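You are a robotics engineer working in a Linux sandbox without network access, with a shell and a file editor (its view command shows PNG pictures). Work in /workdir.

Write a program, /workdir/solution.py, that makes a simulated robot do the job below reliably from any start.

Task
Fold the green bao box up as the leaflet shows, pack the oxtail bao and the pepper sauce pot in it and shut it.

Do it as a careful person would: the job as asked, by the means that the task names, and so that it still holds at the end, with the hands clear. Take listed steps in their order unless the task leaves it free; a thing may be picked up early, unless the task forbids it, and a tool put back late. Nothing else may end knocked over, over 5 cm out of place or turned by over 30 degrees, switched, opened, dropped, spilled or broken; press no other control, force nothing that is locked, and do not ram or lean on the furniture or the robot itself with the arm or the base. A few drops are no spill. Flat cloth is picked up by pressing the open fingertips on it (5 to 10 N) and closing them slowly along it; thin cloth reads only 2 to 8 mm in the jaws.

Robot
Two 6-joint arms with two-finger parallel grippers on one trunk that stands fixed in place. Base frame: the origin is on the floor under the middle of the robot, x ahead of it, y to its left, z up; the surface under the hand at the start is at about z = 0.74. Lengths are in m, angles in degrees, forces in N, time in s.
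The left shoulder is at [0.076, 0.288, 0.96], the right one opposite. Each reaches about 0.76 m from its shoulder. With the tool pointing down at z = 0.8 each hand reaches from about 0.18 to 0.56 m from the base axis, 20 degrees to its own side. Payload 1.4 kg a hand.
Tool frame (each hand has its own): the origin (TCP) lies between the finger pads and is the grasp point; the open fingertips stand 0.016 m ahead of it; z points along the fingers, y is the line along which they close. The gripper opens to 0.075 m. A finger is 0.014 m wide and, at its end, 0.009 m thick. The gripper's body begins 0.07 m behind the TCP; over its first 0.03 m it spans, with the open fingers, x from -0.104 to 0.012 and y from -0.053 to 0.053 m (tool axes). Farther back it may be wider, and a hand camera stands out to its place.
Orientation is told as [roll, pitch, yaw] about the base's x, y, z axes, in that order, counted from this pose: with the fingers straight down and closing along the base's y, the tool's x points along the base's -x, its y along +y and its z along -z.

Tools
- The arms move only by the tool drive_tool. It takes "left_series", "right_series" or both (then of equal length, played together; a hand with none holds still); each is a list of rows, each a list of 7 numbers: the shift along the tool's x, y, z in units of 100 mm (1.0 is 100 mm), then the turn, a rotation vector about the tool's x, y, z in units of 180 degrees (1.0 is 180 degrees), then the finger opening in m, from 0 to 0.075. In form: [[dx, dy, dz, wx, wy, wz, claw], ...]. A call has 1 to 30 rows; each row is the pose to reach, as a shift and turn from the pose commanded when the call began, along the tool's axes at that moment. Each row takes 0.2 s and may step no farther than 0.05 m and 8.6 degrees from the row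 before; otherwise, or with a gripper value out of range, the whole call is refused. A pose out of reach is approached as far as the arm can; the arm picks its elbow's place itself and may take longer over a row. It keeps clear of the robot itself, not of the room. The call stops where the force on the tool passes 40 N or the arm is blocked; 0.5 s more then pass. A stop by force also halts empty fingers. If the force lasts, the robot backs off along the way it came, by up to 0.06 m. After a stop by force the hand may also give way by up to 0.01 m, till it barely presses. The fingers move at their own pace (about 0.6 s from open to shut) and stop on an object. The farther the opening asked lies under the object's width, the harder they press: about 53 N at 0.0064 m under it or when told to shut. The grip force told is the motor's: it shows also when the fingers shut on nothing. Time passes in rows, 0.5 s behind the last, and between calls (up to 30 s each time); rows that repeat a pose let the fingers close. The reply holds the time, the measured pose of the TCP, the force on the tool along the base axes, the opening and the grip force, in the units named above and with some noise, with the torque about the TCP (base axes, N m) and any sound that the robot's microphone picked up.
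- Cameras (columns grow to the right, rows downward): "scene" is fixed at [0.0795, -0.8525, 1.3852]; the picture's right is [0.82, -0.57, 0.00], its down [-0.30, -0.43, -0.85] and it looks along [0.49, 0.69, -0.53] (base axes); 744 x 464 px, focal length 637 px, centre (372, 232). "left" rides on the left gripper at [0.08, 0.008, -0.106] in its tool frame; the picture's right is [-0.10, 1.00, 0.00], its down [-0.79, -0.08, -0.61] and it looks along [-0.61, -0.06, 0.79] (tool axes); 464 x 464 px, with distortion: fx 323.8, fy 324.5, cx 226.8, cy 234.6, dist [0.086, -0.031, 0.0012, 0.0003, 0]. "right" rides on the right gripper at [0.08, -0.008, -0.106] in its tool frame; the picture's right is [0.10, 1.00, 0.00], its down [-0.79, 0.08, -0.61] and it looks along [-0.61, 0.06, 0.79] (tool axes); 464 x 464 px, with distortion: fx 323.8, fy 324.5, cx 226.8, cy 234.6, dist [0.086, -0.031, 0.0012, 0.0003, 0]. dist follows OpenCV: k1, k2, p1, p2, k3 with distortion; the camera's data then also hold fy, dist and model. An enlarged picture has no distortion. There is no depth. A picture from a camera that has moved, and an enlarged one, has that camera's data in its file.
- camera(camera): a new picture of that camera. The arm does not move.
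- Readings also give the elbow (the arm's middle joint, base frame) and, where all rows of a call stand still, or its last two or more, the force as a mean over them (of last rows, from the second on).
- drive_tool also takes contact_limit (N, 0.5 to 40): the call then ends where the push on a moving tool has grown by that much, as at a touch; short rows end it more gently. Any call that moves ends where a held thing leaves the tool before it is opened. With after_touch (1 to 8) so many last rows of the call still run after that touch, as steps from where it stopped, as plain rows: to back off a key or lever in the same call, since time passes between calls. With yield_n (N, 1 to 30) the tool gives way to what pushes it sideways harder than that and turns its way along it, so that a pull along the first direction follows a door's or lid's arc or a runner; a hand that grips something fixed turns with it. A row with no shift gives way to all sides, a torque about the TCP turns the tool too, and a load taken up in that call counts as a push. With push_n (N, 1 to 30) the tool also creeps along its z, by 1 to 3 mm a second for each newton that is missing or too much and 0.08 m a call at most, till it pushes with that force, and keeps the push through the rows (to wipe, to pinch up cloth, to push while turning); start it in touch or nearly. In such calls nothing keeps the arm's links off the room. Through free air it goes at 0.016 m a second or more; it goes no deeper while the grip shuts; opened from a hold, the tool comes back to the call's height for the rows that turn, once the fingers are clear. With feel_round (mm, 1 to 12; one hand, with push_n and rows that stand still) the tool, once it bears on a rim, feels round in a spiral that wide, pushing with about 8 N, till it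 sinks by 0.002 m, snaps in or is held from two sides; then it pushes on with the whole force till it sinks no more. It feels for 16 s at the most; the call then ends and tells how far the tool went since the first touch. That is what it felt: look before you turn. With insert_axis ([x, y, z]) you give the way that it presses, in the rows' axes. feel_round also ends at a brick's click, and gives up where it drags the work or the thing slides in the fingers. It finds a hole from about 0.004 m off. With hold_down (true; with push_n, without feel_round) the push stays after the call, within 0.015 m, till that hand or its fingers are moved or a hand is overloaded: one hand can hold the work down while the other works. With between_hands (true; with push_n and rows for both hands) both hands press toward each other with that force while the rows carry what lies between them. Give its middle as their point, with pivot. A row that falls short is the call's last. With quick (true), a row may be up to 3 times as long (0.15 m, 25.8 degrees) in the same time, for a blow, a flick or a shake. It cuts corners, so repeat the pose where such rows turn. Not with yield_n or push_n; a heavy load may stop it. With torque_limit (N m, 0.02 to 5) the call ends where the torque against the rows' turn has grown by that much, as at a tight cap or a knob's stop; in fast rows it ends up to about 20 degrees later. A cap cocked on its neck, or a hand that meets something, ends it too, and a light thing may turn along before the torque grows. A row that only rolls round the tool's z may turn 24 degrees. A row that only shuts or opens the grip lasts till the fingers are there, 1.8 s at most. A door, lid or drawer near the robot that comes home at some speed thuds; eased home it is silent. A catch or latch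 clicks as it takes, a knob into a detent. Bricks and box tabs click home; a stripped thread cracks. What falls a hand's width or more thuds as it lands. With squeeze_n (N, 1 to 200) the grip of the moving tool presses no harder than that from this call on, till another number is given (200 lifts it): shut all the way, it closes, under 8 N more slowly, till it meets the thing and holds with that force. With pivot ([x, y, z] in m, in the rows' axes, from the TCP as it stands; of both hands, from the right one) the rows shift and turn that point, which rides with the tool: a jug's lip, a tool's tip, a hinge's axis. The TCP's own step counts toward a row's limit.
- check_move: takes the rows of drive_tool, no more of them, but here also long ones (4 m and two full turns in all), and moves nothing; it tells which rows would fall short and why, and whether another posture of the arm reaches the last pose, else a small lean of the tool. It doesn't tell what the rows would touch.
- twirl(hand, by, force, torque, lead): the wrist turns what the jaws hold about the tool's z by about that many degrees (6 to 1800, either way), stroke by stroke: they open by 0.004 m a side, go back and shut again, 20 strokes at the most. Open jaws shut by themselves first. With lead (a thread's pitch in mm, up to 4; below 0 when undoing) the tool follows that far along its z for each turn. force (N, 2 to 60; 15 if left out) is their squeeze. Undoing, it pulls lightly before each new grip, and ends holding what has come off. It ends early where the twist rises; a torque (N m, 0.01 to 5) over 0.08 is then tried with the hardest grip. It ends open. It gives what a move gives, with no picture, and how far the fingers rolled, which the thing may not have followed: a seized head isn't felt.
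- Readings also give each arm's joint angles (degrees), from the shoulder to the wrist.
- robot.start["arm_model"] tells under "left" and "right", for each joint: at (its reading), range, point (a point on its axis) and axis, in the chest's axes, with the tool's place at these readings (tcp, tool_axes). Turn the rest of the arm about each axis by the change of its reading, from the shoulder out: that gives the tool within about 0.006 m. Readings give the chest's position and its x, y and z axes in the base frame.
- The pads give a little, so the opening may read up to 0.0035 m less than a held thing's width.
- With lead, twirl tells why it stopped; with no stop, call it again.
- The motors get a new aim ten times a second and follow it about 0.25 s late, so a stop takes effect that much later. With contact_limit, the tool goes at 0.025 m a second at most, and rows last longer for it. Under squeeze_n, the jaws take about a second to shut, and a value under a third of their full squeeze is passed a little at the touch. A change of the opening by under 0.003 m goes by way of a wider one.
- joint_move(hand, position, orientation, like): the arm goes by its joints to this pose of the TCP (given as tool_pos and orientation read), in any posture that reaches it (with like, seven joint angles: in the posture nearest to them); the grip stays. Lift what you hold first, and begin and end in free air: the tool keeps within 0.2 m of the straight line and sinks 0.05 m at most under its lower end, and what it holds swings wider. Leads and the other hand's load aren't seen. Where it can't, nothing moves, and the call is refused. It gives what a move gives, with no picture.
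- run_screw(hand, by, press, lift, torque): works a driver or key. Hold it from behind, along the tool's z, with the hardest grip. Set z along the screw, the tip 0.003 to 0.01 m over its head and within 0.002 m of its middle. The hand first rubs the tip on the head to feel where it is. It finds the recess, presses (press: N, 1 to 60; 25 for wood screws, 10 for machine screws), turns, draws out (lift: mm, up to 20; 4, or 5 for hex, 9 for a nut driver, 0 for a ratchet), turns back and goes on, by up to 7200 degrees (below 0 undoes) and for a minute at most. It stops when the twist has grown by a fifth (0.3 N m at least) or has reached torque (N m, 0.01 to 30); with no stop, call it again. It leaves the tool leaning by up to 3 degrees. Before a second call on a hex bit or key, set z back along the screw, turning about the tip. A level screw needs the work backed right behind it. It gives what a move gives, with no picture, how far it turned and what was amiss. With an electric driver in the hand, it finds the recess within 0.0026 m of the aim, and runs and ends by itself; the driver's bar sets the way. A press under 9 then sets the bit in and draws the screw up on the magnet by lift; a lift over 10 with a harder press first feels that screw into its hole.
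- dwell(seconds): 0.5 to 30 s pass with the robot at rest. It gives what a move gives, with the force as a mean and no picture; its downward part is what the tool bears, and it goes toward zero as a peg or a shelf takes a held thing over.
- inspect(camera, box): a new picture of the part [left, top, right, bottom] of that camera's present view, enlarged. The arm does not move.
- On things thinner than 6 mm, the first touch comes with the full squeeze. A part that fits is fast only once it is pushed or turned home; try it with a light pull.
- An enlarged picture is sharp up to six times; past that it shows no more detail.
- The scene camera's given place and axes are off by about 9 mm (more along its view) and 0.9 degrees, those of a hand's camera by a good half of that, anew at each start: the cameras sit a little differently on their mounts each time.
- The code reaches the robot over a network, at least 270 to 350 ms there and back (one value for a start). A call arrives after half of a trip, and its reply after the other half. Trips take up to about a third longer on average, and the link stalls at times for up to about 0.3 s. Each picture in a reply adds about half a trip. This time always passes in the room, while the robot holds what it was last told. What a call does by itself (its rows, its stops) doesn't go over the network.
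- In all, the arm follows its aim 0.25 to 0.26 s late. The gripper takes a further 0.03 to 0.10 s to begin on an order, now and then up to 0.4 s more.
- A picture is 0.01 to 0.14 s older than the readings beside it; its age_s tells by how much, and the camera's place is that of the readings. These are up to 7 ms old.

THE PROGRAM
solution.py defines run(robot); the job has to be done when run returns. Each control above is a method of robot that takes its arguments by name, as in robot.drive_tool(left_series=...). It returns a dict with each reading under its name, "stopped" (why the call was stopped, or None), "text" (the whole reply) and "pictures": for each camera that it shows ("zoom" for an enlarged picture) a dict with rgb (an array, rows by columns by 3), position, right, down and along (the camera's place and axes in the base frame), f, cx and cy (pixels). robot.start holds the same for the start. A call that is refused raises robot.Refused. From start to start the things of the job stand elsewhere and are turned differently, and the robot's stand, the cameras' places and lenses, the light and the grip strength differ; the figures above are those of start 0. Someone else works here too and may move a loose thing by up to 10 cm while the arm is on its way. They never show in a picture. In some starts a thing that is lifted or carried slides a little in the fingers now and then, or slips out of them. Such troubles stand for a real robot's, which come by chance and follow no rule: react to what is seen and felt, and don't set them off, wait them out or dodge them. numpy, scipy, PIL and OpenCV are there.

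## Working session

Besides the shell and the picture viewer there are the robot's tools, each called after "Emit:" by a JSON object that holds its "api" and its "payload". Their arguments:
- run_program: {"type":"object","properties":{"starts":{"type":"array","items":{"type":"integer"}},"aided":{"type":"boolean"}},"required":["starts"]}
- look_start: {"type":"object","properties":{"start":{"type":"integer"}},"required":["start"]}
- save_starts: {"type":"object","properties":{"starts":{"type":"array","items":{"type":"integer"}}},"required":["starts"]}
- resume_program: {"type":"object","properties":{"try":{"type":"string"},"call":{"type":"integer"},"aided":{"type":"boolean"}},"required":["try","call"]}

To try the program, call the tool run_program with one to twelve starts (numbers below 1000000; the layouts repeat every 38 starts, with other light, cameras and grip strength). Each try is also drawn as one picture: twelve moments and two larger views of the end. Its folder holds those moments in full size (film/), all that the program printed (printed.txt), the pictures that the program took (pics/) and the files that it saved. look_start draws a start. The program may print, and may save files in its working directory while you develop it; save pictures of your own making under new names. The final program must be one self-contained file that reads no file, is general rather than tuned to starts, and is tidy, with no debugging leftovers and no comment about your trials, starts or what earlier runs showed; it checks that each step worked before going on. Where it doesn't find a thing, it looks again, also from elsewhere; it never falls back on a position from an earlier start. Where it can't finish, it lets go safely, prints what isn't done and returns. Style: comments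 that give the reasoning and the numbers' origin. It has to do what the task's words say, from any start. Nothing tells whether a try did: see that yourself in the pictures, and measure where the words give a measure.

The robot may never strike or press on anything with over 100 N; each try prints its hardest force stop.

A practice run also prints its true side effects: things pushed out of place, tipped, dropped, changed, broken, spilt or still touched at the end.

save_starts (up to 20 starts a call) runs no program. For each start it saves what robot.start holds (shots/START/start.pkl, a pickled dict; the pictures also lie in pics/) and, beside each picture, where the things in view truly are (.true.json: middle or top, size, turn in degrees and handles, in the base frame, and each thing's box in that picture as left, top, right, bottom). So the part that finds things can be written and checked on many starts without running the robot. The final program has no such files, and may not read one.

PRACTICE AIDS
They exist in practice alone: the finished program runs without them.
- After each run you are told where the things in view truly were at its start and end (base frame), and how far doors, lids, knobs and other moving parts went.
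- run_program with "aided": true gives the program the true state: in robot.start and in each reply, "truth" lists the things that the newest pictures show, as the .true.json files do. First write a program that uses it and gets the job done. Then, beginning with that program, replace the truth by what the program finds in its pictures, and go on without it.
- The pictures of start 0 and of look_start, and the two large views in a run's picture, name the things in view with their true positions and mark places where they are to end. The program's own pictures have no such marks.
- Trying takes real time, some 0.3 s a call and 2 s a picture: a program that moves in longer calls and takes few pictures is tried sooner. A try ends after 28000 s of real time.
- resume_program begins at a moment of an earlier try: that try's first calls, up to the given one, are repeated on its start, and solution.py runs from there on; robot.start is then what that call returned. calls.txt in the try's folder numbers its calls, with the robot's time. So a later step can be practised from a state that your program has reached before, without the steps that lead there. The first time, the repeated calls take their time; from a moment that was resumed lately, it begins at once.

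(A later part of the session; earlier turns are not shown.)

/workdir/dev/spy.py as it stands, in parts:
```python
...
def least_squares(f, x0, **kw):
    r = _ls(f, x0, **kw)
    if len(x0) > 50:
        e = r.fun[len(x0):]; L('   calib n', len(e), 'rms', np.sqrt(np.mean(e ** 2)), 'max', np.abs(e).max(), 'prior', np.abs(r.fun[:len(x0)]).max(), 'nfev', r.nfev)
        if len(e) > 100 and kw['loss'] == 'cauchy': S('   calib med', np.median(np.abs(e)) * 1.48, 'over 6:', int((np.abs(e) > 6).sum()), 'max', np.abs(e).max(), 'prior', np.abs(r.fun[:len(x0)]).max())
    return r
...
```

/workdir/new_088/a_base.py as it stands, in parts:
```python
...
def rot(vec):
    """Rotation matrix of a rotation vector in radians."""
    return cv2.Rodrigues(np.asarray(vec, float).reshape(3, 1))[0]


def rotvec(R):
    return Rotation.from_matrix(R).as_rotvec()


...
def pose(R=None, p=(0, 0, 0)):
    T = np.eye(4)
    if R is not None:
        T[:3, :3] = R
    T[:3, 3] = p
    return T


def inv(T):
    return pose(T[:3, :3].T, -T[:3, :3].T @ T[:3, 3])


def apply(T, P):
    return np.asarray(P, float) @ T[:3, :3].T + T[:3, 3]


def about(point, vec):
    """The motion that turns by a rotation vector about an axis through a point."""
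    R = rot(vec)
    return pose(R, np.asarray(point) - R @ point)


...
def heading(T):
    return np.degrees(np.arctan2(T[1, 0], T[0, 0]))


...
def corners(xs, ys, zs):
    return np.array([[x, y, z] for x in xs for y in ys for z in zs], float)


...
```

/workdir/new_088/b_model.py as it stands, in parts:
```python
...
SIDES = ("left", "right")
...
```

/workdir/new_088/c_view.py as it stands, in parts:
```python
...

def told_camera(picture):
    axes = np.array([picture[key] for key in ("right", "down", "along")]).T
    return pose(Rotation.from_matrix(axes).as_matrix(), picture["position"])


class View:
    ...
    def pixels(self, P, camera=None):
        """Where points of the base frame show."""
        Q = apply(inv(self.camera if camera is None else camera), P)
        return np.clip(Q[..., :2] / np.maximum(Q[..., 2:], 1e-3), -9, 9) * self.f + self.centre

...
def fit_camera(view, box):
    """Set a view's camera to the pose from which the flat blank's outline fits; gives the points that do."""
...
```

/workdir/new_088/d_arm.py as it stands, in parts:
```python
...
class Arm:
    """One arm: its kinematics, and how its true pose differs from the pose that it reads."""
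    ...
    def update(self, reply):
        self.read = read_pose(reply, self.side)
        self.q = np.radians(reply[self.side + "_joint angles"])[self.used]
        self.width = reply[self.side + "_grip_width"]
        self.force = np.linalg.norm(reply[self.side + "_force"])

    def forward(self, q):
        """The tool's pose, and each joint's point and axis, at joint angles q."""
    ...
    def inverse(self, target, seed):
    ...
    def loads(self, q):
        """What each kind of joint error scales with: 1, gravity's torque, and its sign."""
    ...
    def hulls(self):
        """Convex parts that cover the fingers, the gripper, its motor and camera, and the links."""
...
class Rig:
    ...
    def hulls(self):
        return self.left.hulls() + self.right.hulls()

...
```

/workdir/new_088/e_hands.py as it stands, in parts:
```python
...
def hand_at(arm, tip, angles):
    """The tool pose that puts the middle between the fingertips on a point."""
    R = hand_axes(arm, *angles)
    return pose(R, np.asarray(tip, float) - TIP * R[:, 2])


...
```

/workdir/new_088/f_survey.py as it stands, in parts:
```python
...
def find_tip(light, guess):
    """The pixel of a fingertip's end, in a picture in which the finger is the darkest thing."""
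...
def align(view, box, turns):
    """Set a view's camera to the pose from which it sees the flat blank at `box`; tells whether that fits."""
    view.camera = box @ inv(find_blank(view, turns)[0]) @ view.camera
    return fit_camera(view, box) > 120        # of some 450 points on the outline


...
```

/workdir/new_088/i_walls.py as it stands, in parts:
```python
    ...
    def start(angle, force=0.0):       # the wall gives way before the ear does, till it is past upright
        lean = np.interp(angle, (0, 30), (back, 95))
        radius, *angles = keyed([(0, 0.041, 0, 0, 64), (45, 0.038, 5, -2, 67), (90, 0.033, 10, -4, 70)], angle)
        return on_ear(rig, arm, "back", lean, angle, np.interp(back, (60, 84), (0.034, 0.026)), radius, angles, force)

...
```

```bash
cd /workdir; grep -v '^#' runs/089_start59/log.txt | cut -c1-120 | head -50; cat > sv.py <<'E'
"""offline harness for the survey"""
import pickle, glob, numpy as np, cv2, sys
def load(folder='new'):
    g = {}
    exec('\n'.join(open(f).read() for f in sorted(glob.glob(f'/workdir/{folder}/?_*.py'))), g); return g
class Bot: pass
def session(g, run):
    bot = Bot(); bot.start = pickle.load(open(f'/workdir/runs/{run}/start.pkl', 'rb')); rig = g['Rig'](bot)
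    recs = pickle.load(open(f'/workdir/runs/{run}/rec.pkl', 'rb'))
    for r in recs: r['picture']['rgb'] = cv2.imdecode(r['picture']['rgb'], 1)
    return rig, recs
def put(rig, r):
    for a, s in zip(rig.arms, r['arms']): a.q, a.read, a.width = s['q'], s['read'], s['width']
def view(g, rig, r):
    put(rig, r)
    if r['kind'] in ('left', 'right'):
        arm = getattr(rig, r['kind']); return g['View'](r['picture'], arm.pose @ arm.mount, rig.hulls(), 0.005)
    return g['View'](r['picture'], rig.scene_fix @ g['told_camera'](r['picture']), rig.hulls(), 0.0007)
E
cat > sv1.py <<'E'
from sv import *
g = load(); globals().update(g)
np.set_printoptions(precision=1, suppress=True, linewidth=200)
for run in sys.argv[1:]:
    rig, recs = session(g, run); box = recs[-1]['tb']; print('==', run, box[:2, 3], heading(box))
    for arm in rig.arms:
        own = [r for r in recs if r['kind'] == arm.side]; fix = np.eye(4)
        for k, r in enumerate(own):
            v = view(g, rig, r); told = v.camera
            if k == 0: align(v, box, heading(box) + np.arange(-12, 13, 3))
            else: v.camera = told @ fix
            n = fit_camera(v, box); n = fit_camera(v, box); d = inv(told) @ v.camera
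            if k == 0: fix = pose(d[:3, :3], d[:3, 3])
            T = v.camera @ inv(arm.told_mount); D = inv(arm.read) @ T
            dq = np.degrees(arm.inverse(T, arm.q) - arm.inverse(arm.read, arm.q))
            print(arm.side, n, 'q', np.degrees(arm.q).round(), 'tcp err base', (T[:3, 3] - arm.read[:3, 3]) * 1000, 'rot tool', np.degrees(rotvec(D[:3, :3])), 'dq', dq, 'sign', arm.loads(arm.q)[2])
E
python3 sv1.py 089_start63 089_start64
```

```text
       oxtail bao [0.291, 0.527, 0.761] -71.0 0
       pepper sauce pot [0.253, -0.108, 0.756] 48.0 0
== STAGE survey
==    find_blank (365,370,-24.0) 0.678
   find_blank (365,260,-32.0) 0.923
==    find_blank (370,380,-26.0) 0.678
   fit_camera 122 [0.16, 7.509]
   find_blank (360,275,-32.0) 0.931
   fit_camera 262 [0.018, 1.601]
   calib n 6 rms 0.515 max 1.083 prior 0.739 nfev 8
   calib n 6 rms 0.067 max 0.137 prior 0.882 nfev 5
== calibrate 1 (362,260,-31.4) 1.0
   fit_camera 173 [0.001, 0.21]
   fit_camera 109 [0.005, 0.098]
   fit_camera 190 [0.006, 0.439]
   fit_camera 164 [0.006, 0.691]
   fit_camera 171 [0.005, 0.43]
   fit_camera 162 [0.004, 0.476]
   fit_camera 118 [0.006, 0.721]
   fit_camera 120 [0.002, 0.184]
   find_blank (355,260,-32.0) 0.868
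   fit_camera 178 [0.015, 2.367]
   calib n 6 rms 0.681 max 1.537 prior 1.258 nfev 8
   calib n 6 rms 0.08 max 0.172 prior 1.388 nfev 6
== calibrate 1 (372,262,-32.3) 1.0
   fit_camera 152 [0.002, 0.417]
   fit_camera 124 [0.004, 0.364]
   fit_camera 155 [0.003, 0.932]
   fit_camera 230 [0.003, 0.725]
   fit_camera 163 [0.003, 0.923]
   fit_camera 249 [0.003, 0.757]
   fit_camera 82 [0.003, 0.564]
   fit_camera 122 [0.003, 0.453]
==    find_blank (370,380,-26.0) 0.678
   fit_camera 119 [0.159, 7.474]
== FAILED Failure('second pass') t=85 real=109
==   RETREAT Failure('second pass')
== 089_start63 [0.3 0.1] 32.0
left 250 q [33. 15. 93. 74. 89. 33.] tcp err base [-2.1 -7.8 -1.9] rot tool [ 0.3 -4.5  1.5] dq [ 2.6 -2.9  3.2 -4.3  2.3  1.1] sign [ 0.   1.   1.   0.1  0.3 -0. ]
left 146 q [ 17.  16. 113.  50.  74.  18.] tcp err base [-1.6 -3.1 -2.3] rot tool [-1.1 -4.1  2.8] dq [ 2.  -3.4  3.8 -4.7  2.4  0.2] sign [ 0.   1.   1.   0.7  1.  -0.1]
left 82 q [ 36.  26. 100.  58.  88. -13.] tcp err base [ 0.6 -6.9 -1.3] rot tool [-3.4 -3.   1.4] dq [ 2.2 -2.3  3.1 -4.4  2.6  0.8] sign [ 0.   1.   1.  -0.4  0.1 -0. ]
left 104 q [ 34.  12. 124.  31.  82. -53.] tcp err base [ 2.7 -7.   5.6] rot tool [-4.4  0.2  2.4] dq [ 2.5 -2.2  2.1 -3.6  3.4  0.5] sign [0.  1.  1.  1.  0.6 0. ]
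left 15 q [ 23.  49.  67.  85.  61. -74.] tcp err base [  7.9  -2.7 -21.9] rot tool [  1.5 -11.2  -1.2] dq [-4.2  2.9  2.1 -4.  -9.7 -2.6] sign [ 0.   1.   1.  -1.   1.  -0.1]
left 123 q [ 30.  26. 106.  42.  61. -10.] tcp err base [ 0.4 -3.9 -2.7] rot tool [-3.  -2.2  3.4] dq [ 1.8 -2.4  3.2 -4.7  2.9 -0. ] sign [ 0.   1.   1.   1.   1.  -0.1]
left 142 q [ 44.  13. 120.  32. 105.  42.] tcp err base [ -3.3 -10.2   4.5] rot tool [ 1.  -4.1  0.4] dq [ 3.  -2.   2.1 -3.1  2.9  1.5] sign [ 0.   1.   1.   1.  -0.9  0. ]
left 123 q [ 18.  22. 113.  30.  52.  22.] tcp err base [-4.5 -4.5 -1.7] rot tool [-1.1 -3.1  4.1] dq [ 1.9 -3.3  4.2 -5.3  2.8  0. ] sign [ 0.   1.   1.   1.   1.  -0.2]
left 106 q [ 21.  18. 114.  53.  88.  66.] tcp err base [-0.7 -5.6 -0.5] rot tool [ 3.3 -3.6  1.5] dq [ 2.1 -3.4  3.8 -4.8  1.9  0.7] sign [ 0.   1.   1.  -0.3  0.4  0. ]
left 73 q [11. 40. 89. 60. 66. 13.] tcp err base [-2.6 -2.2 -5.7] rot tool [-1.6 -3.8  3.3] dq [ 1.5 -3.3  5.1 -6.   2.2 -0.4] sign [ 0.   1.   1.  -1.   1.  -0.1]
right 182 q [46. 31. 70. 81. 88. 46.] tcp err base [  5.4 -11.6  -1. ] rot tool [3.7 2.8 0.5] dq [-1.5  3.9 -5.1  5.9  0.7 -1.1] sign [ 0.   1.   1.   0.3  0.4 -0. ]
right 155 q [33. 25. 99. 43. 77. 34.] tcp err base [  0.1 -10.2  -3.8] rot tool [2.9 3.6 1.1] dq [-1.1  3.1 -3.9  5.7  0.2 -1. ] sign [ 0.   1.   1.   1.   0.9 -0.1]
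right 0 q [48. 42. 72. 62. 90. -3.] tcp err base [12.5 -3.1 -0.3] rot tool [3.7 2.8 0.5] dq [-0.1  4.6 -7.5  5.5  3.8  0.5] sign [0. 1. 1. 1. 0. 0.]
right 39 q [ 47.  25. 104.  28.  87. -42.] tcp err base [ 22.7   6.  -39. ] rot tool [15.1 -3.5 -0.2] dq [  2.1   2.6  13.  -28.   10.2   1.2] sign [0.  1.  1.  1.  0.1 0.1]
right 174 q [43. 36. 87. 36. 66.  3.] tcp err base [  0.5 -14.8  -6.8] rot tool [0.8 4.4 2.1] dq [-1.3  2.4 -3.2  6.2  0.2 -1.2] sign [ 0.   1.   1.   1.   1.  -0.1]
right 143 q [ 55.  30.  94.  37. 110.  52.] tcp err base [  6.5 -18.3 -10.6] rot tool [ 4.1  2.6 -1.8] dq [-2.   2.5 -2.3  4.2 -0.1 -2.1] sign [ 0.  1.  1.  1. -1. -0.]
right 151 q [ 33.  29. 103.  16.  59.  38.] tcp err base [ 1.7 -9.8 -9.1] rot tool [3.  3.  2.5] dq [-1.1  2.7 -3.8  6.5 -0.  -1.1] sign [ 0.   1.   1.   1.   1.  -0.2]
right 127 q [37. 27. 98. 51. 90. 81.] tcp err base [  3.7 -12.8  -4.4] rot tool [4.8 0.3 0.3] dq [-1.7  3.5 -4.4  5.7  0.4 -1.4] sign [ 0.   1.   1.   1.   0.3 -0. ]
right 107 q [26. 46. 76. 53. 67. 27.] tcp err base [ 0.7 -7.3  0.4] rot tool [2.1 3.4 1.9] dq [-0.8  3.6 -6.2  7.2  0.3 -0.6] sign [ 0.   1.   1.   1.   1.  -0.1]
== 089_start64 [0.4 0.1] -67.0
left 189 q [ 25.   8. 100.  73.  89.  25.] tcp err base [1.7 8.9 5.3] rot tool [-5.4  4.3 -0.9] dq [-0.1  5.  -6.   7.2  3.   0.8] sign [ 0.   1.   1.   0.2  0.3 -0. ]
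left 122 q [ 6. 29. 92. 52. 74.  6.] tcp err base [-4.   2.6  2.6] rot tool [-3.6  6.2 -2.4] dq [ 0.7  4.9 -8.   9.7  2.8  1.5] sign [ 0.   1.   1.   1.   0.9 -0.1]
left 146 q [ 24.  34.  86.  55.  90. -26.] tcp err base [ 1.2 14.   4.6] rot tool [ 0.5  7.2 -0.8] dq [-0.8  5.4 -8.8 10.   2.8  0.1] sign [ 0.   1.   1.   1.  -0.1  0. ]
left 44 q [ 19.  20. 111.  29.  79. -68.] tcp err base [34.3 23.  27.8] rot tool [-0.1  0.1  1.5] dq [ -4.8   2.7 -10.8   9.   -1.4  -6.1] sign [0.  1.  1.  1.  0.7 0.1]
left 148 q [ 18.  36.  88.  47.  61. -24.] tcp err base [ 1.  14.1 -2.6] rot tool [ 0.   7.  -3.7] dq [-0.8  5.9 -9.4 11.1  2.8 -0.5] sign [ 0.   1.   1.   1.   1.  -0.1]
left 116 q [ 29.  18. 114.  22. 102.  27.] tcp err base [-1.1 12.7 -9.6] rot tool [-5.7  5.1  0.9] dq [-0.5  4.8 -6.   8.4  2.6  0.3] sign [ 0.   1.   1.   1.  -0.8 -0. ]
left 155 q [ 7. 35. 91. 37. 51.  9.] tcp err base [-0.9  4.7 -7.6] rot tool [-3.7  5.  -4.8] dq [ 0.2  4.9 -7.6  9.6  2.8  0.7] sign [ 0.   1.   1.   1.   1.  -0.2]
left 63 q [ 9. 29. 97. 50. 90. 54.] tcp err base [-2.1  0.9  1.4] rot tool [-7.1  1.7 -0.9] dq [ 1.   5.3 -8.5 10.   2.7  2. ] sign [ 0.   1.   1.   1.   0.3 -0. ]
left 68 q [ 4. 57. 57. 69. 69.  3.] tcp err base [-5.1  1.7  5.8] rot tool [-3.3  5.7 -3. ] dq [  0.7   6.9 -13.4  12.6   2.8   1.6] sign [ 0.   1.   1.  -0.4  1.  -0.1]
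right 288 q [47. 32. 68. 81. 88. 47.] tcp err base [-0.6  6.9 -0.2] rot tool [-1.6 -3.3 -1.5] dq [ 1.4 -2.3  2.9 -4.1  1.4 -0.1] sign [ 0.   1.   1.   0.3  0.4 -0. ]
right 173 q [32. 44. 71. 60. 77. 33.] tcp err base [-0.1  3.4  0.4] rot tool [-0.6 -3.4 -2.3] dq [ 1.  -3.   4.5 -5.   1.4 -0.7] sign [ 0.   1.   1.   1.   0.9 -0.1]
right 115 q [ 43.  42.  79.  44.  86. -44.] tcp err base [2.1 8.1 5.5] rot tool [ 2.9 -1.2 -1.7] dq [ 1.1 -1.5  1.9 -3.3  1.5 -0.5] sign [0.  1.  1.  1.  0.3 0. ]
right 89 q [40. 58. 51. 59. 64.  1.] tcp err base [0.5 4.9 0.1] rot tool [ 1.2 -2.4 -3.1] dq [ 0.9 -2.7  4.7 -5.   1.4 -1. ] sign [ 0.   1.   1.   1.   1.  -0.1]
right 140 q [ 50.  47.  68.  51. 108.  48.] tcp err base [-2.6  6.5  3.7] rot tool [-1.5 -2.9 -0.6] dq [ 1.2 -2.2  3.6 -4.2  1.5 -0.4] sign [ 0.   1.   1.   1.  -0.9  0. ]
right 129 q [31. 47. 74. 35. 58. 37.] tcp err base [-1.9  2.7  0.8] rot tool [-0.6 -2.5 -3.3] dq [ 0.8 -2.5  4.4 -5.1  1.3 -1. ] sign [ 0.   1.   1.   1.   1.  -0.2]
right 100 q [34. 46. 69. 68. 89. 80.] tcp err base [-1.7  4.9  1.5] rot tool [-3.1 -2.  -1.4] dq [ 1.2 -3.2  4.8 -5.   1.4 -0.2] sign [ 0.   1.   1.  -0.   0.3  0. ]
```

```bash
cd /workdir; nproc; cat > sv2.py <<'E'
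# well-fitted camera poses for every hand shot, with the true box
from sv import *
from multiprocessing import Pool
g = load(); globals().update(g); cv2.setNumThreads(1)
def one(run):
    rig, recs = session(g, run); box = recs[-1]['tb']; out = {}
    for arm in rig.arms:
        own = [r for r in recs if r['kind'] == arm.side]; D = None; rows = []
        for k, r in enumerate(own):
            v = view(g, rig, r)
            if D is None: align(v, box, heading(box) + np.arange(-12, 13, 3))
            else:
                axes = arm.forward(arm.q)[2]; W = np.array([axes[3], axes[4], np.cross(axes[3], axes[4])]).T
                T = arm.read.copy(); T[:3, :3] = rot(W @ D) @ T[:3, :3]; T[:3, 3] += dp; v.camera = T @ mount
            n = fit_camera(v, box); n = fit_camera(v, box); T = v.camera @ inv(arm.told_mount)
            if D is None and n > 120:
                axes = arm.forward(arm.q)[2]; W = np.array([axes[3], axes[4], np.cross(axes[3], axes[4])]).T
                D = np.linalg.solve(W, rotvec(T[:3, :3] @ arm.read[:3, :3].T)); dp = T[:3, 3] - arm.read[:3, 3]; mount = arm.told_mount
            rows.append(dict(n=n, camera=v.camera, q=arm.q, read=arm.read, light=v.light.astype(np.float16), width=arm.width))
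        ends = corners([0.006], np.array([-1, 1]) * (rows[-1]['width'] / 2 + 0.001), [0.0142])
        light = np.median([r.pop('light') for r in rows], 0).astype(np.float32)
        tips = np.array([find_tip(light, guess) for guess in v.pixels(ends, arm.told_mount)])
        out[arm.side] = dict(rows=rows, ends=ends, tips=tips, f=v.f, centre=v.centre)
    return run, box, out
if __name__ == '__main__':
    runs = [f.split('/')[-2] for f in sorted(glob.glob('runs/*/rec.pkl'))]
    res = Pool().map(one, runs); pickle.dump(res, open('v/shots.pkl', 'wb'))
    for run, box, out in res: print(run, *[[r['n'] for r in o['rows']] for o in out.values()])
E
time python3 sv2.py
```

```text
2
089_start101 [244, 139, 92, 105, 121, 130, 155, 101, 110, 69] [179, 135, 61, 174, 172, 128, 152, 124, 100]
089_start102 [183, 127, 133, 47, 140, 108, 134, 85] [276, 141, 140, 121, 108, 117]
089_start25 [162, 100, 125, 111, 132, 131, 178, 147, 113, 83] [177, 161, 48, 147, 136, 141, 136, 120, 106]
089_start26 [184, 126, 122, 36, 137, 109, 135, 80] [272, 157, 130, 123, 116, 109]
089_start58 [227, 151, 93, 109, 126, 147, 127, 114, 89] [233, 163, 52, 146, 135, 151, 144, 145, 128, 99]
089_start59 [171, 262, 195, 118, 193, 170, 173, 165, 121, 125] [178, 137, 125, 150, 228, 162, 247, 82, 119]
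089_start62 [240, 108, 115, 101, 97, 128, 71, 99] [187, 96, 162, 160, 88, 179, 62]
089_start63 [250, 146, 82, 104, 125, 123, 142, 123, 106, 73] [182, 155, 45, 171, 174, 143, 151, 127, 107]
089_start64 [189, 122, 146, 113, 148, 116, 155, 63, 67] [288, 174, 115, 89, 140, 129, 100]
089_start65 [203, 111, 113, 137, 126, 124, 162, 78, 64] [154, 113, 138, 114, 132, 128, 135, 93, 82]
089_start66 [271, 141, 101, 235, 185, 148, 180, 93, 77] [190, 150, 101, 100, 124, 104, 114]
089_start67 [143, 132, 86, 119, 116, 177, 148, 109] [142, 188, 174, 167, 163, 161, 116]
real	0m14.869s
user	0m25.423s
sys	0m0.459s
```

```bash
cd /workdir; cat > sv3.py <<'E'
# compare error models, box fixed at the truth
from sv import *
from multiprocessing import Pool
g = load(); globals().update(g); np.set_printoptions(precision=1, suppress=True, linewidth=220)
def fit(args):
    (run, box, out), side, model = args
    bot = Bot(); bot.start = pickle.load(open(f'runs/{run}/start.pkl', 'rb')); arm = Arm(bot.start, side); o = out[side]
    rows = [r for r in o['rows'] if r['n'] > 60]
    for r in rows: r['loads'] = arm.loads(r['q']); r['tool'] = inv(arm.forward(r['q'])[0]) @ r['read']
    off = np.radians(model.get('off', [0.7, 0.7, 0.7, 2, 1, 2]))
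    spread = np.r_[[0.005] * 3, [0.01] * 3, off, np.radians([1e-3, 0.3, 1, 1, 1, 1e-3]), np.radians([1e-3, 0.3, 0.1, 0.25, 0.25, 0.25]), [model.get('base', 1e-6)] * 3, np.radians([model.get('tilt', 1e-4)] * 3), np.radians([model.get('tcp', 1e-4)] * 3)]
    def misses(x):
        mount = arm.told_mount @ pose(rot(x[3:6]), x[:3]); err = x[6:24].reshape(3, 6); res = [x / spread]
        Q = apply(inv(mount), o['ends']); res.append(np.nan_to_num(Q[:, :2] / Q[:, 2:] * o['f'] + o['centre'] - o['tips']).ravel() / 0.4)
        for r in rows:
            T, pts, axes = arm.forward(r['q'] + (err * r['loads']).sum(0)); T = T @ r['tool']
            T[:3, :3] = rot(x[30:33] @ axes[3:]) @ T[:3, :3]
            T = pose(None, x[24:27]) @ about(arm.points[0], x[27:30]) @ T
            shown = r['camera'] @ inv(mount)
            res.append(np.r_[(shown[:3, 3] - T[:3, 3]) / 0.0007, rotvec(shown[:3, :3] @ T[:3, :3].T) / 0.003])
        return np.concatenate(res)
    f = least_squares(misses, np.zeros(len(spread)), x_scale=spread, loss='soft_l1', f_scale=2, max_nfev=25)
    f = least_squares(misses, f.x, x_scale=spread, loss='cauchy', f_scale=2.5, max_nfev=10)
    e = f.fun[len(spread) + 4:]
    return run[9:], side[0], 'cost %.0f med %.2f max %.1f' % (f.cost, np.median(np.abs(e)) * 1.48, np.abs(e).max()), 'mount', f.x[:3] * 1000, np.degrees(f.x[3:6]), 'off', np.degrees(f.x[6:12]), 'give', np.degrees(f.x[13:17]), *(['base', f.x[24:27] * 1000] if 'base' in model else []), *(['tilt', np.degrees(f.x[27:30])] if 'tilt' in model else []), *(['tcp', np.degrees(f.x[30:33])] if 'tcp' in model else [])
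if __name__ == '__main__':
    res = [r for r in pickle.load(open('v/shots.pkl', 'rb')) if r[0][9:] in ('63', '64', '58', '59', '62', '65', '66', '67')]
    for model in eval(sys.argv[1]):
        print(model)
        for line in Pool().map(fit, [(r, s, model) for r in res for s in SIDES]): print(*line)
E
time python3 sv3.py "[dict(off=[5]*6), dict(off=[1.5,1.5,1.5,5,3,3], base=0.02), dict(tcp=4)]"
```

```text
{'off': [5, 5, 5, 5, 5, 5]}
58 l cost 41 med 1.38 max 3.7 mount [ 0.2 -3.5 -0.7] [-0.3  0.3  0.7] off [-0.1  1.4 -1.7  0.8  0.1 -3.8] give [-0.3  0.9  1.   0.1]
58 r cost 11 med 0.54 max 1.7 mount [-0.5  1.   8.4] [-0.3  0.8  0.1] off [ 0.2 -1.   0.3 -0.9  0.1  1.6] give [0.3 0.3 0.6 0.2]
59 l cost 44 med 1.14 max 6.3 mount [ 2.2  1.7 -7.8] [0.  0.  0.1] off [-0.6  0.3 -1.1  0.2 -1.2 -0.8] give [-0.1  1.1  0.1  0.1]
59 r cost 45 med 1.59 max 3.0 mount [-2.   0.   0.9] [-0.2  0.  -0.3] off [ 1.  -0.9  0.3 -2.1  1.6 -0.7] give [0.2 0.9 0.2 0.2]
62 l cost 28 med 1.18 max 3.5 mount [-1.   2.2  4.4] [-0.2 -0.6 -0.4] off [ 0.4 -1.3  1.4 -1.6  1.  -0.4] give [ 0.2 -0.   0.1  0.3]
62 r cost 28 med 1.08 max 3.2 mount [10.7  4.4 -0.7] [ 0.1 -0.3  0.5] off [ 1.2  0.  -1.6 -0.3  2.9 -1.3] give [0.2 1.1 0.2 0.2]
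63 l cost 81 med 1.24 max 8.1 mount [ 0.9 -0.3 -1.8] [0.2 0.1 0.3] off [ 2.  -4.7  3.4 -5.   1.9  0.6] give [ 1.3  0.1 -0.3  1. ]
63 r cost 65 med 1.48 max 7.2 mount [3.7 0.5 0. ] [-0.1  0.1  0.1] off [-1.7  3.3 -4.7  5.2  0.4 -1.6] give [-0.3  1.4  4.9 -0.6]
64 l cost 114 med 1.47 max 14.1 mount [ 0.4  2.2 -6.1] [ 0.2 -0.2 -0.1] off [-0.2  8.8 -8.5  8.4  3.   0.6] give [-1.8  1.   0.6  0.2]
64 r cost 34 med 1.11 max 4.4 mount [-1.4  2.4 -1.4] [-0.1 -0.2  0.3] off [ 1.3 -3.5  3.  -4.9  1.3 -0.7] give [ 0.6  0.9 -0.4  0.3]
65 l cost 21 med 0.91 max 2.7 mount [-2.7  1.9  5.6] [ 0.3 -0.3  0.8] off [ 0.5 -0.3  0.2 -0.8  2.   3.1] give [-0.1  0.6  1.   0.3]
65 r cost 88 med 1.55 max 6.7 mount [2.2 2.6 4.7] [0.  0.4 0.4] off [-1.5  3.1 -3.8  4.7 -0.1  2.8] give [-0.4  0.8  7.7 -0.6]
66 l cost 26 med 0.79 max 3.5 mount [ -0.6   8.6 -17.6] [-0.2  0.2  0.5] off [-0.5 -0.8  0.5 -0.8 -0.9  0.5] give [0.1 0.4 0.8 0.2]
66 r cost 28 med 1.50 max 2.9 mount [-2.5  1.7  4.3] [-0.5 -0.3  0.4] off [-0.6  1.2 -2.3  1.7 -0.   0.7] give [-0.1  1.1  1.2 -0.3]
67 l cost 59 med 1.73 max 6.9 mount [-3.1 -2.3 -5.5] [ 0.2  0.4 -0.2] off [ 0.3 -4.2  4.5 -4.9  0.1  2.3] give [ 0.6  0.2 -0.2  0.3]
67 r cost 44 med 1.46 max 7.9 mount [-2.2  1.5  1.9] [-0.  -0.1 -0.3] off [-1.4  2.4 -2.7  3.2 -2.6 -3.2] give [-0.4  0.5  0.3 -0.2]
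{'off': [1.5, 1.5, 1.5, 5, 3, 3], 'base': 0.02}
58 l cost 33 med 0.98 max 4.1 mount [ 0.6 -3.3 -0.7] [-0.2  0.2  0.7] off [-0.8  0.1 -0.8  0.8  0.1 -4.4] give [-0.1  1.   1.9 -0. ] base [ 0.6 -6.1 -1.5]
58 r cost 11 med 0.60 max 1.4 mount [-0.4  0.9  8.4] [-0.3  0.8  0.1] off [ 0.3 -0.6  0.1 -1.   0.1  1.7] give [0.2 0.3 0.6 0.2] base [-0.1 -1.5  0.8]
59 l cost 36 med 0.82 max 4.6 mount [ 1.9  1.7 -9.1] [0.  0.1 0.1] off [-0.5 -0.7  0.3  0.  -1.2 -0.7] give [0.1 0.6 0.2 0.1] base [ 4.1  0.7 -1.2]
59 r cost 31 med 0.96 max 2.9 mount [-2.4  0.2  1. ] [-0.1  0.2 -0.3] off [ 0.  -1.1 -0.5 -1.6  1.7 -1.5] give [ 0.2  1.4  1.  -0.2] base [-5.4  6.  -2.1]
62 l cost 24 med 1.14 max 3.2 mount [-0.7  2.3  4.4] [-0.2 -0.7 -0.4] off [-0.1 -0.8  0.5 -1.3  1.1 -0.7] give [0.2 0.2 0.1 0.3] base [-2.7 -3.2 -0.7]
62 r cost 19 med 0.84 max 3.4 mount [10.3  4.4 -0.8] [ 0.1 -0.2  0.5] off [ 0.5 -0.5 -0.3 -1.   2.9 -1.9] give [0.2 1.  0.3 0. ] base [-2.5  6.1  2.8]
63 l cost 26 med 0.90 max 2.7 mount [ 2.3  0.7 -1.9] [ 0.6 -0.5  0.3] off [ 0.5 -0.9 -0.1 -4.4  2.6 -0.5] give [0.2 0.7 0.4 0.2] base [-15.2  -4.3   0.5]
63 r cost 15 med 0.61 max 2.7 mount [ 4.2  0.1 -0.2] [-0.3 -0.1  0.1] off [-0.4 -0.4 -0.4  3.6  0.2 -0.5] give [-0.   2.1  0.8  0. ] base [18.5  2.  -0.9]
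64 l cost 36 med 0.92 max 7.8 mount [ 0.1  1.5 -7.2] [-0.1 -0.1 -0. ] off [-0.1 -0.7 -0.7  6.9  2.9  0.7] give [0.1 0.7 1.8 0.2] base [ 27.1  -9.6 -10.1]
64 r cost 17 med 0.58 max 3.3 mount [-1.7  2.5 -1. ] [-0.  -0.   0.2] off [ 0.3 -0.7 -0.2 -3.6  1.4 -1.5] give [ 0.2  0.9  0.4 -0.1] base [-11.4   1.6   0.5]
65 l cost 18 med 0.85 max 1.8 mount [-2.6  1.9  5.7] [ 0.3 -0.4  0.8] off [ 0.1 -0.4  0.1 -1.   2.   2.8] give [-0.   1.1  1.   0.1] base [-0.7 -3.3  1.4]
65 r cost 35 med 1.06 max 5.8 mount [2.8 2.  4.5] [-0.3  0.2  0.4] off [ 0.2  0.5 -0.7  3.5 -0.4  4.4] give [-0.1  0.7  1.5 -0.1] base [14.8 -8.5 -1.3]
66 l cost 25 med 0.77 max 3.6 mount [ -0.6   8.6 -17.6] [-0.2  0.2  0.5] off [-0.4 -0.2  0.4 -1.4 -0.9  0.6] give [-0.   0.7  0.5  0.2] base [-0.3  0.9  3.3]
66 r cost 22 med 1.13 max 2.8 mount [-2.2  1.5  4. ] [-0.6 -0.5  0.3] off [-0.2 -0.4 -0.7  1.3 -0.   1.1] give [ 0.1  0.9  0.9 -0.1] base [ 6.  -0.7 -3. ]
67 l cost 31 med 1.21 max 3.8 mount [-2.7 -1.9 -5. ] [ 0.4  0.3 -0.3] off [-0.2 -0.6 -0.1 -2.9  0.2  1.8] give [0.  0.2 0.3 0.1] base [-13.4   0.6  -2. ]
67 r cost 35 med 1.20 max 5.6 mount [-1.9  1.3  1.6] [-0.1 -0.2 -0.3] off [-0.8 -0.4 -0.5  2.5 -2.6 -2.6] give [0.  0.7 0.2 0. ] base [ 8.8 -2.4 -3.8]
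{'tcp': 4}
58 l cost 35 med 1.24 max 5.1 mount [ 0.9 -3.3 -0.6] [-0.2  0.1  0.6] off [-0.6  0.7 -0.5  0.3 -1.  -3.8] give [-0.   0.1  1.1  0. ] tcp [ 0.3  1.3 -0.5]
58 r cost 12 med 0.57 max 1.4 mount [-0.4  1.   8.4] [-0.3  0.8  0.2] off [ 0.2 -0.6  0.  -0.5  0.2  1.9] give [0.3 0.2 0.7 0.2] tcp [-0.3 -0.1 -0.3]
59 l cost 45 med 1.02 max 6.6 mount [ 2.1  1.8 -7.7] [0.1 0.1 0.1] off [-0.4  0.1 -0.6 -0.1 -0.7 -0.4] give [-0.2  0.8  0.1  0. ] tcp [ 0.2 -0.5 -0.2]
59 r cost 33 med 1.25 max 2.5 mount [-2.7  0.3  1.2] [-0.1  0.3 -0.3] off [ 0.5  0.  -0.2 -1.2  0.1 -1.8] give [0.1 0.5 0.7 0. ] tcp [-0.6  1.8  0.8]
62 l cost 25 med 0.95 max 3.9 mount [-0.8  2.4  4.5] [-0.1 -0.6 -0.4] off [ 0.2 -0.5  0.2 -0.5  0.6 -0.3] give [0.2 0.2 0.1 0.4] tcp [-0.9  0.5 -0.3]
62 r cost 26 med 1.02 max 3.1 mount [10.4  4.4 -0.7] [ 0.1 -0.2  0.4] off [ 0.9 -0.2 -0.5 -0.9  1.5 -3.9] give [0.2 0.2 0.4 0.1] tcp [0.3 1.4 2.4]
63 l cost 71 med 1.28 max 8.4 mount [ 2.1  0.6 -0.9] [ 0.6 -0.3  0.2] off [ 0.8 -0.4 -0.  -0.9 -0.7 -1.1] give [ 0.6 -0.1  0.2  0.2] tcp [-3.8  3.1  0.8]
63 r cost 65 med 1.17 max 10.3 mount [ 4.2  0.1 -0.4] [-0.3 -0.1  0.1] off [-0.7  0.5 -0.9  2.1  3.1 -0.2] give [ 0.   0.6  2.7 -0.1] tcp [ 2.3 -2.9 -0.5]
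64 l cost 105 med 1.37 max 14.7 mount [ 0.4  1.6 -6. ] [ 0.  -0.2  0. ] off [ 0.   1.6 -0.8  1.9  3.5 -1. ] give [-0.1 -0.8  1.4  0.2] tcp [ 4.6 -0.4  1.9]
64 r cost 25 med 0.99 max 4.2 mount [-1.7  2.6 -1.1] [ 0.  -0.   0.3] off [ 0.9 -0.4  0.3 -2.  -0.  -1.6] give [0.  0.7 0.2 0.1] tcp [-1.8  1.5  0.6]
65 l cost 20 med 0.80 max 2.1 mount [-2.5  2.   5.7] [ 0.3 -0.4  0.8] off [ 0.3 -0.1 -0.  -0.4  1.2  2.5] give [-0.   0.5  1.1  0.2] tcp [-0.3  0.8  0.5]
65 r cost 81 med 1.50 max 11.8 mount [2.6 2.  4.4] [-0.2  0.2  0.5] off [-0.5 -0.  -0.3  1.8  2.9  4.6] give [-0.   0.7  1.8 -0.2] tcp [ 2.1 -3.3 -0.9]
66 l cost 24 med 0.78 max 3.3 mount [ -0.7   8.8 -17.6] [-0.1  0.3  0.4] off [-0.5 -0.3 -0.  -0.2 -0.7  1.5] give [0.1 0.5 0.8 0.2] tcp [-0.5 -0.2 -1. ]
66 r cost 28 med 1.13 max 3.3 mount [-2.5  1.6  4.2] [-0.6 -0.3  0.4] off [-0.6  0.  -0.5  0.5  0.1  0.9] give [ 0.1  0.6  1.1 -0.2] tcp [ 0.7 -0.2 -0.2]
67 l cost 47 med 1.31 max 5.9 mount [-2.8 -1.9 -5.1] [ 0.4  0.3 -0.3] off [-0.  -0.4  0.3 -0.8 -1.2  1.8] give [0.  0.3 0.  0.2] tcp [-2.9  1.4  0.2]
67 r cost 44 med 1.12 max 6.7 mount [-2.2  1.3  1.6] [-0.1 -0.1 -0.3] off [-1.2  0.1 -0.3  1.4 -1.6 -1. ] give [0.1 0.3 0.  0. ] tcp [ 1.1 -1.1 -2.1]
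real	0m56.203s
user	1m44.499s
sys	0m0.249s
```

```bash
cd /workdir; cat > sv4.py <<'E'
from sv import *
from multiprocessing import Pool
g = load(); globals().update(g); np.set_printoptions(precision=1, suppress=True, linewidth=220)
def fit(args):
    (run, box, out), side = args
    bot = Bot(); bot.start = pickle.load(open(f'runs/{run}/start.pkl', 'rb')); arm = Arm(bot.start, side); o = out[side]
    rows = [r for r in o['rows'] if r['n'] > 60]
    for r in rows: r['loads'] = arm.loads(r['q']); r['tool'] = inv(arm.forward(r['q'])[0]) @ r['read']
    spread = np.r_[[0.006] * 3, [0.01] * 3, np.radians([0.6, 0.6, 0.6, 5, 3, 3]), np.radians([1e-3, 0.3, 1, 1, 1, 1e-3]), np.radians([1e-3, 0.3, 0.1, 0.25, 0.25, 0.25]), [0.03] * 3]
    def misses(x):
        mount = arm.told_mount @ pose(rot(x[3:6]), x[:3]); err = x[6:24].reshape(3, 6); res = [x / spread]
        Q = apply(inv(mount), o['ends']); res.append(np.nan_to_num(Q[:, :2] / Q[:, 2:] * o['f'] + o['centre'] - o['tips']).ravel() / 0.4)
        for r in rows:
            T = pose(None, x[24:27]) @ arm.forward(r['q'] + (err * r['loads']).sum(0))[0] @ r['tool']; shown = r['camera'] @ inv(mount)
            res.append(np.r_[(shown[:3, 3] - T[:3, 3]) / 0.0007, rotvec(shown[:3, :3] @ T[:3, :3].T) / 0.003])
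        return np.concatenate(res)
    f = least_squares(misses, np.zeros(len(spread)), x_scale=spread, loss='soft_l1', f_scale=2, max_nfev=25)
    f = least_squares(misses, f.x, x_scale=spread, loss='cauchy', f_scale=2.5, max_nfev=10); x = f.x; err = x[6:24].reshape(3, 6)
    def at(q): return (arm.forward(q + (err * arm.loads(q)).sum(0))[0][:3, 3] + x[24:27] - arm.forward(q)[0][:3, 3]) * 1000
    qs = [arm.zero] + [arm.inverse(hand_at(arm, p, (0, 0, 0)), arm.zero) for p in ((0.4, arm.sign * 0.288, 0.8), (0.4, arm.sign * 0.15, 0.8), (0.4, 0, 0.8))]
    return run[9:], side[0], '%.0f' % f.cost, np.degrees(x[6:12]), x[24:27] * 1000, *map(at, qs)
if __name__ == '__main__':
    res = pickle.load(open('v/shots.pkl', 'rb')); lines = Pool().map(fit, [(r, s) for r in res for s in SIDES])
    for line in lines: print(*line)
    for k in range(3, 9): a = np.array([l[k] for l in lines]); print(k, 'mean', a.mean(0), 'rms', np.sqrt((a ** 2).mean(0)))
E
time python3 sv4.py
```

```text
101 l 38 [ 0.5 -0.6  0.  -4.4  2.5 -0.7] [-14.9  -5.    1.5] [ 1.1 -5.3 -1.6] [ 0.9 -1.1 -0.3] [ 0.8 -6.7 -0.8] [ -0.9 -11.8  -1.2]
101 r 92 [-0.3 -0.2 -0.2  3.8  0.2 -0.4] [18.9  2.  -0.3] [-2.4 11.5 -1.3] [-5.1 -1.6  1. ] [-2.5 -9.6  0.5] [  2.6 -15.2  -0.5]
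102 l 17 [ 0.  -0.2 -0.2  6.2  2.7  0.8] [25.  -7.9 -5.8] [-0.7  5.4 -0.2] [-3.   0.   0.4] [ 1.3  9.  -0.8] [ 7.2 15.2 -2.4]
102 r 12 [ 0.2 -0.   0.  -3.6  1.3 -1.6] [-12.5   1.8   1.5] [-2.9 -7.4 -1.4] [-0.7 -1.7 -1.8] [-0.7  2.5 -2.1] [-1.7  6.2 -2.2]
25 l 40 [ 0.7 -0.4  0.  -4.5  2.4 -0.5] [-18.   -2.4   2.1] [-0.2 -5.6 -0.3] [ 0.3 -0.1  0.3] [-0.5 -6.6 -0.1] [ -3.3 -12.1  -0.5]
25 r 27 [-0.3 -0.1 -0.   3.5  0.3 -0.2] [18.2  1.1 -0.1] [-2.2  9.9 -2.1] [-5.5 -2.1  0.6] [ -2.9 -10.    0.1] [  2.1 -15.2  -0.8]
26 l 17 [-0.1 -0.  -0.   5.6  2.9  0.9] [25.3 -9.4 -3.1] [-0.3  4.8 -1. ] [-3.2 -0.3  0.4] [ 1.6  8.8 -1. ] [ 8.3 14.7 -3. ]
26 r 15 [ 0.2 -0.2  0.1 -3.6  1.3 -1.7] [-11.9   2.3   0.2] [-3.  -6.7 -1.8] [-0.4 -1.4 -2.2] [-0.3  2.7 -2.3] [-1.1  6.4 -2.1]
58 l 34 [-0.7  0.  -0.3  0.7  0.1 -4.3] [ 1.1 -6.  -1.3] [-5.2 -2.9 -1.8] [-3.6  1.8 -0.9] [-1.6  3.4 -0.9] [ 1.1  4.6 -0.9]
58 r 11 [ 0.3 -0.3  0.  -1.1  0.1  1.7] [-0.4 -1.6  1.3] [ 1.3  1.9 -0.1] [1.8 1.5 0.1] [ 0.9  2.2 -0.1] [-0.2  2.8 -0.7]
59 l 36 [-0.4 -0.5  0.1 -0.  -1.2 -0.7] [ 3.7  0.8 -0.7] [ 0.3 -0.8 -1.8] [ 0.   0.7 -0.2] [0.2 2.1 0.1] [1.4 3.3 0.3]
59 r 32 [ 0.  -0.6 -0.2 -1.8  1.7 -1.5] [-5.7  5.6 -0.9] [-0.1  4.  -3.2] [-2.5 -0.2 -1.7] [-1.2  1.1 -2.2] [-0.3  2.7 -2.9]
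62 l 24 [-0.  -0.4  0.1 -1.2  1.1 -0.7] [-3.5 -2.8 -0.4] [-4.4  1.8 -0.2] [-0.3  1.  -0.5] [ 0.7 -0.2 -0.8] [ 1.3 -1.6 -1. ]
62 r 19 [ 0.5 -0.3 -0.1 -1.2  2.9 -2. ] [-2.7  6.   3.6] [-2.7 -1.2  1. ] [-1.8 -1.   0.8] [-0.3 -0.2 -0.3] [ 0.5  1.1 -2.1]
63 l 27 [ 0.5 -0.5 -0.1 -4.5  2.6 -0.5] [-15.6  -4.2   1.1] [-5.8  9.8  0.9] [ 1.  -0.1 -0.8] [ 1.  -6.1 -1.4] [ -0.8 -11.3  -1.8]
63 r 15 [-0.3 -0.2 -0.1  3.6  0.2 -0.4] [18.6  1.8 -0.5] [-2.3 11.1 -1.9] [-5.  -1.8  0.7] [-2.3 -9.6  0.3] [  2.8 -14.9  -0.5]
64 l 36 [-0.1 -0.4 -0.2  6.8  2.9  0.7] [27.  -9.4 -9.2] [-0.5  3.6 -0.7] [-1.  -0.3 -0. ] [ 3.7  8.6 -1. ] [ 9.9 14.7 -2. ]
64 r 17 [ 0.3 -0.3 -0.1 -3.7  1.4 -1.5] [-11.9   1.4   1.3] [-1.6 -7.5 -0.9] [ 0.7 -1.5 -1.2] [ 0.4  2.9 -1.5] [-1.1  6.7 -1.9]
65 l 18 [ 0.1 -0.2  0.  -1.1  2.   2.8] [-0.9 -3.1  1.8] [-4.6 -1.6 -0. ] [-1.8  0.   0.1] [ 0.1 -0.  -0.4] [ 2.  -1.  -0.7]
65 r 35 [ 0.2  0.2 -0.2  3.5 -0.4  4.4] [15.1 -8.2 -1.7] [ 3.4  5.5 -1.3] [-1.  -3.  -0.3] [-0.9 -8.5 -0.6] [  0.6 -12.7  -1.5]
66 l 24 [-0.4 -0.1  0.1 -1.4 -0.9  0.7] [-0.5  1.2  3.4] [ 0.6 -0.7 -0.5] [-0.9  0.3  0.3] [-0.7  0.6  0.4] [0.2 0.6 0.3]
66 r 22 [-0.1 -0.2 -0.2  1.1 -0.   1.1] [ 6.  -1.  -1.7] [ 0.9 -3.8 -1.7] [-0.6 -1.  -1.2] [ 0.1 -3.2 -1.4] [ 1.3 -4.9 -2. ]
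67 l 31 [-0.2 -0.3 -0.1 -3.   0.2  1.9] [-13.7   1.2  -1.3] [-2.5 -4.5 -1.3] [-0.6  1.  -0.6] [-0.9 -3.3 -0.2] [-2.1 -6.6  0.8]
67 r 35 [-0.7 -0.1 -0.2  2.2 -2.6 -2.6] [ 8.9 -2.9 -2.1] [-1.4 -8.   0.2] [-1.7 -1.6 -0.2] [-1.9 -5.7  0.3] [-0.4 -9.3  0.5]
3 mean [-0.  -0.3 -0.1  0.1  1.  -0.2] rms [0.4 0.3 0.1 3.5 1.8 1.8]
4 mean [ 2.3 -1.6 -0.5] rms [14.2  4.6  2.8]
5 mean [-1.5  0.6 -1. ] rms [2.7 6.1 1.4]
6 mean [-1.4 -0.5 -0.3] rms [2.4 1.3 0.9]
7 mean [-0.2 -1.1 -0.7] rms [1.5 5.8 1.1]
8 mean [ 1.2 -1.6 -1.2] rms [3.4 9.7 1.6]
real	0m24.147s
user	0m45.036s
sys	0m0.192s
```

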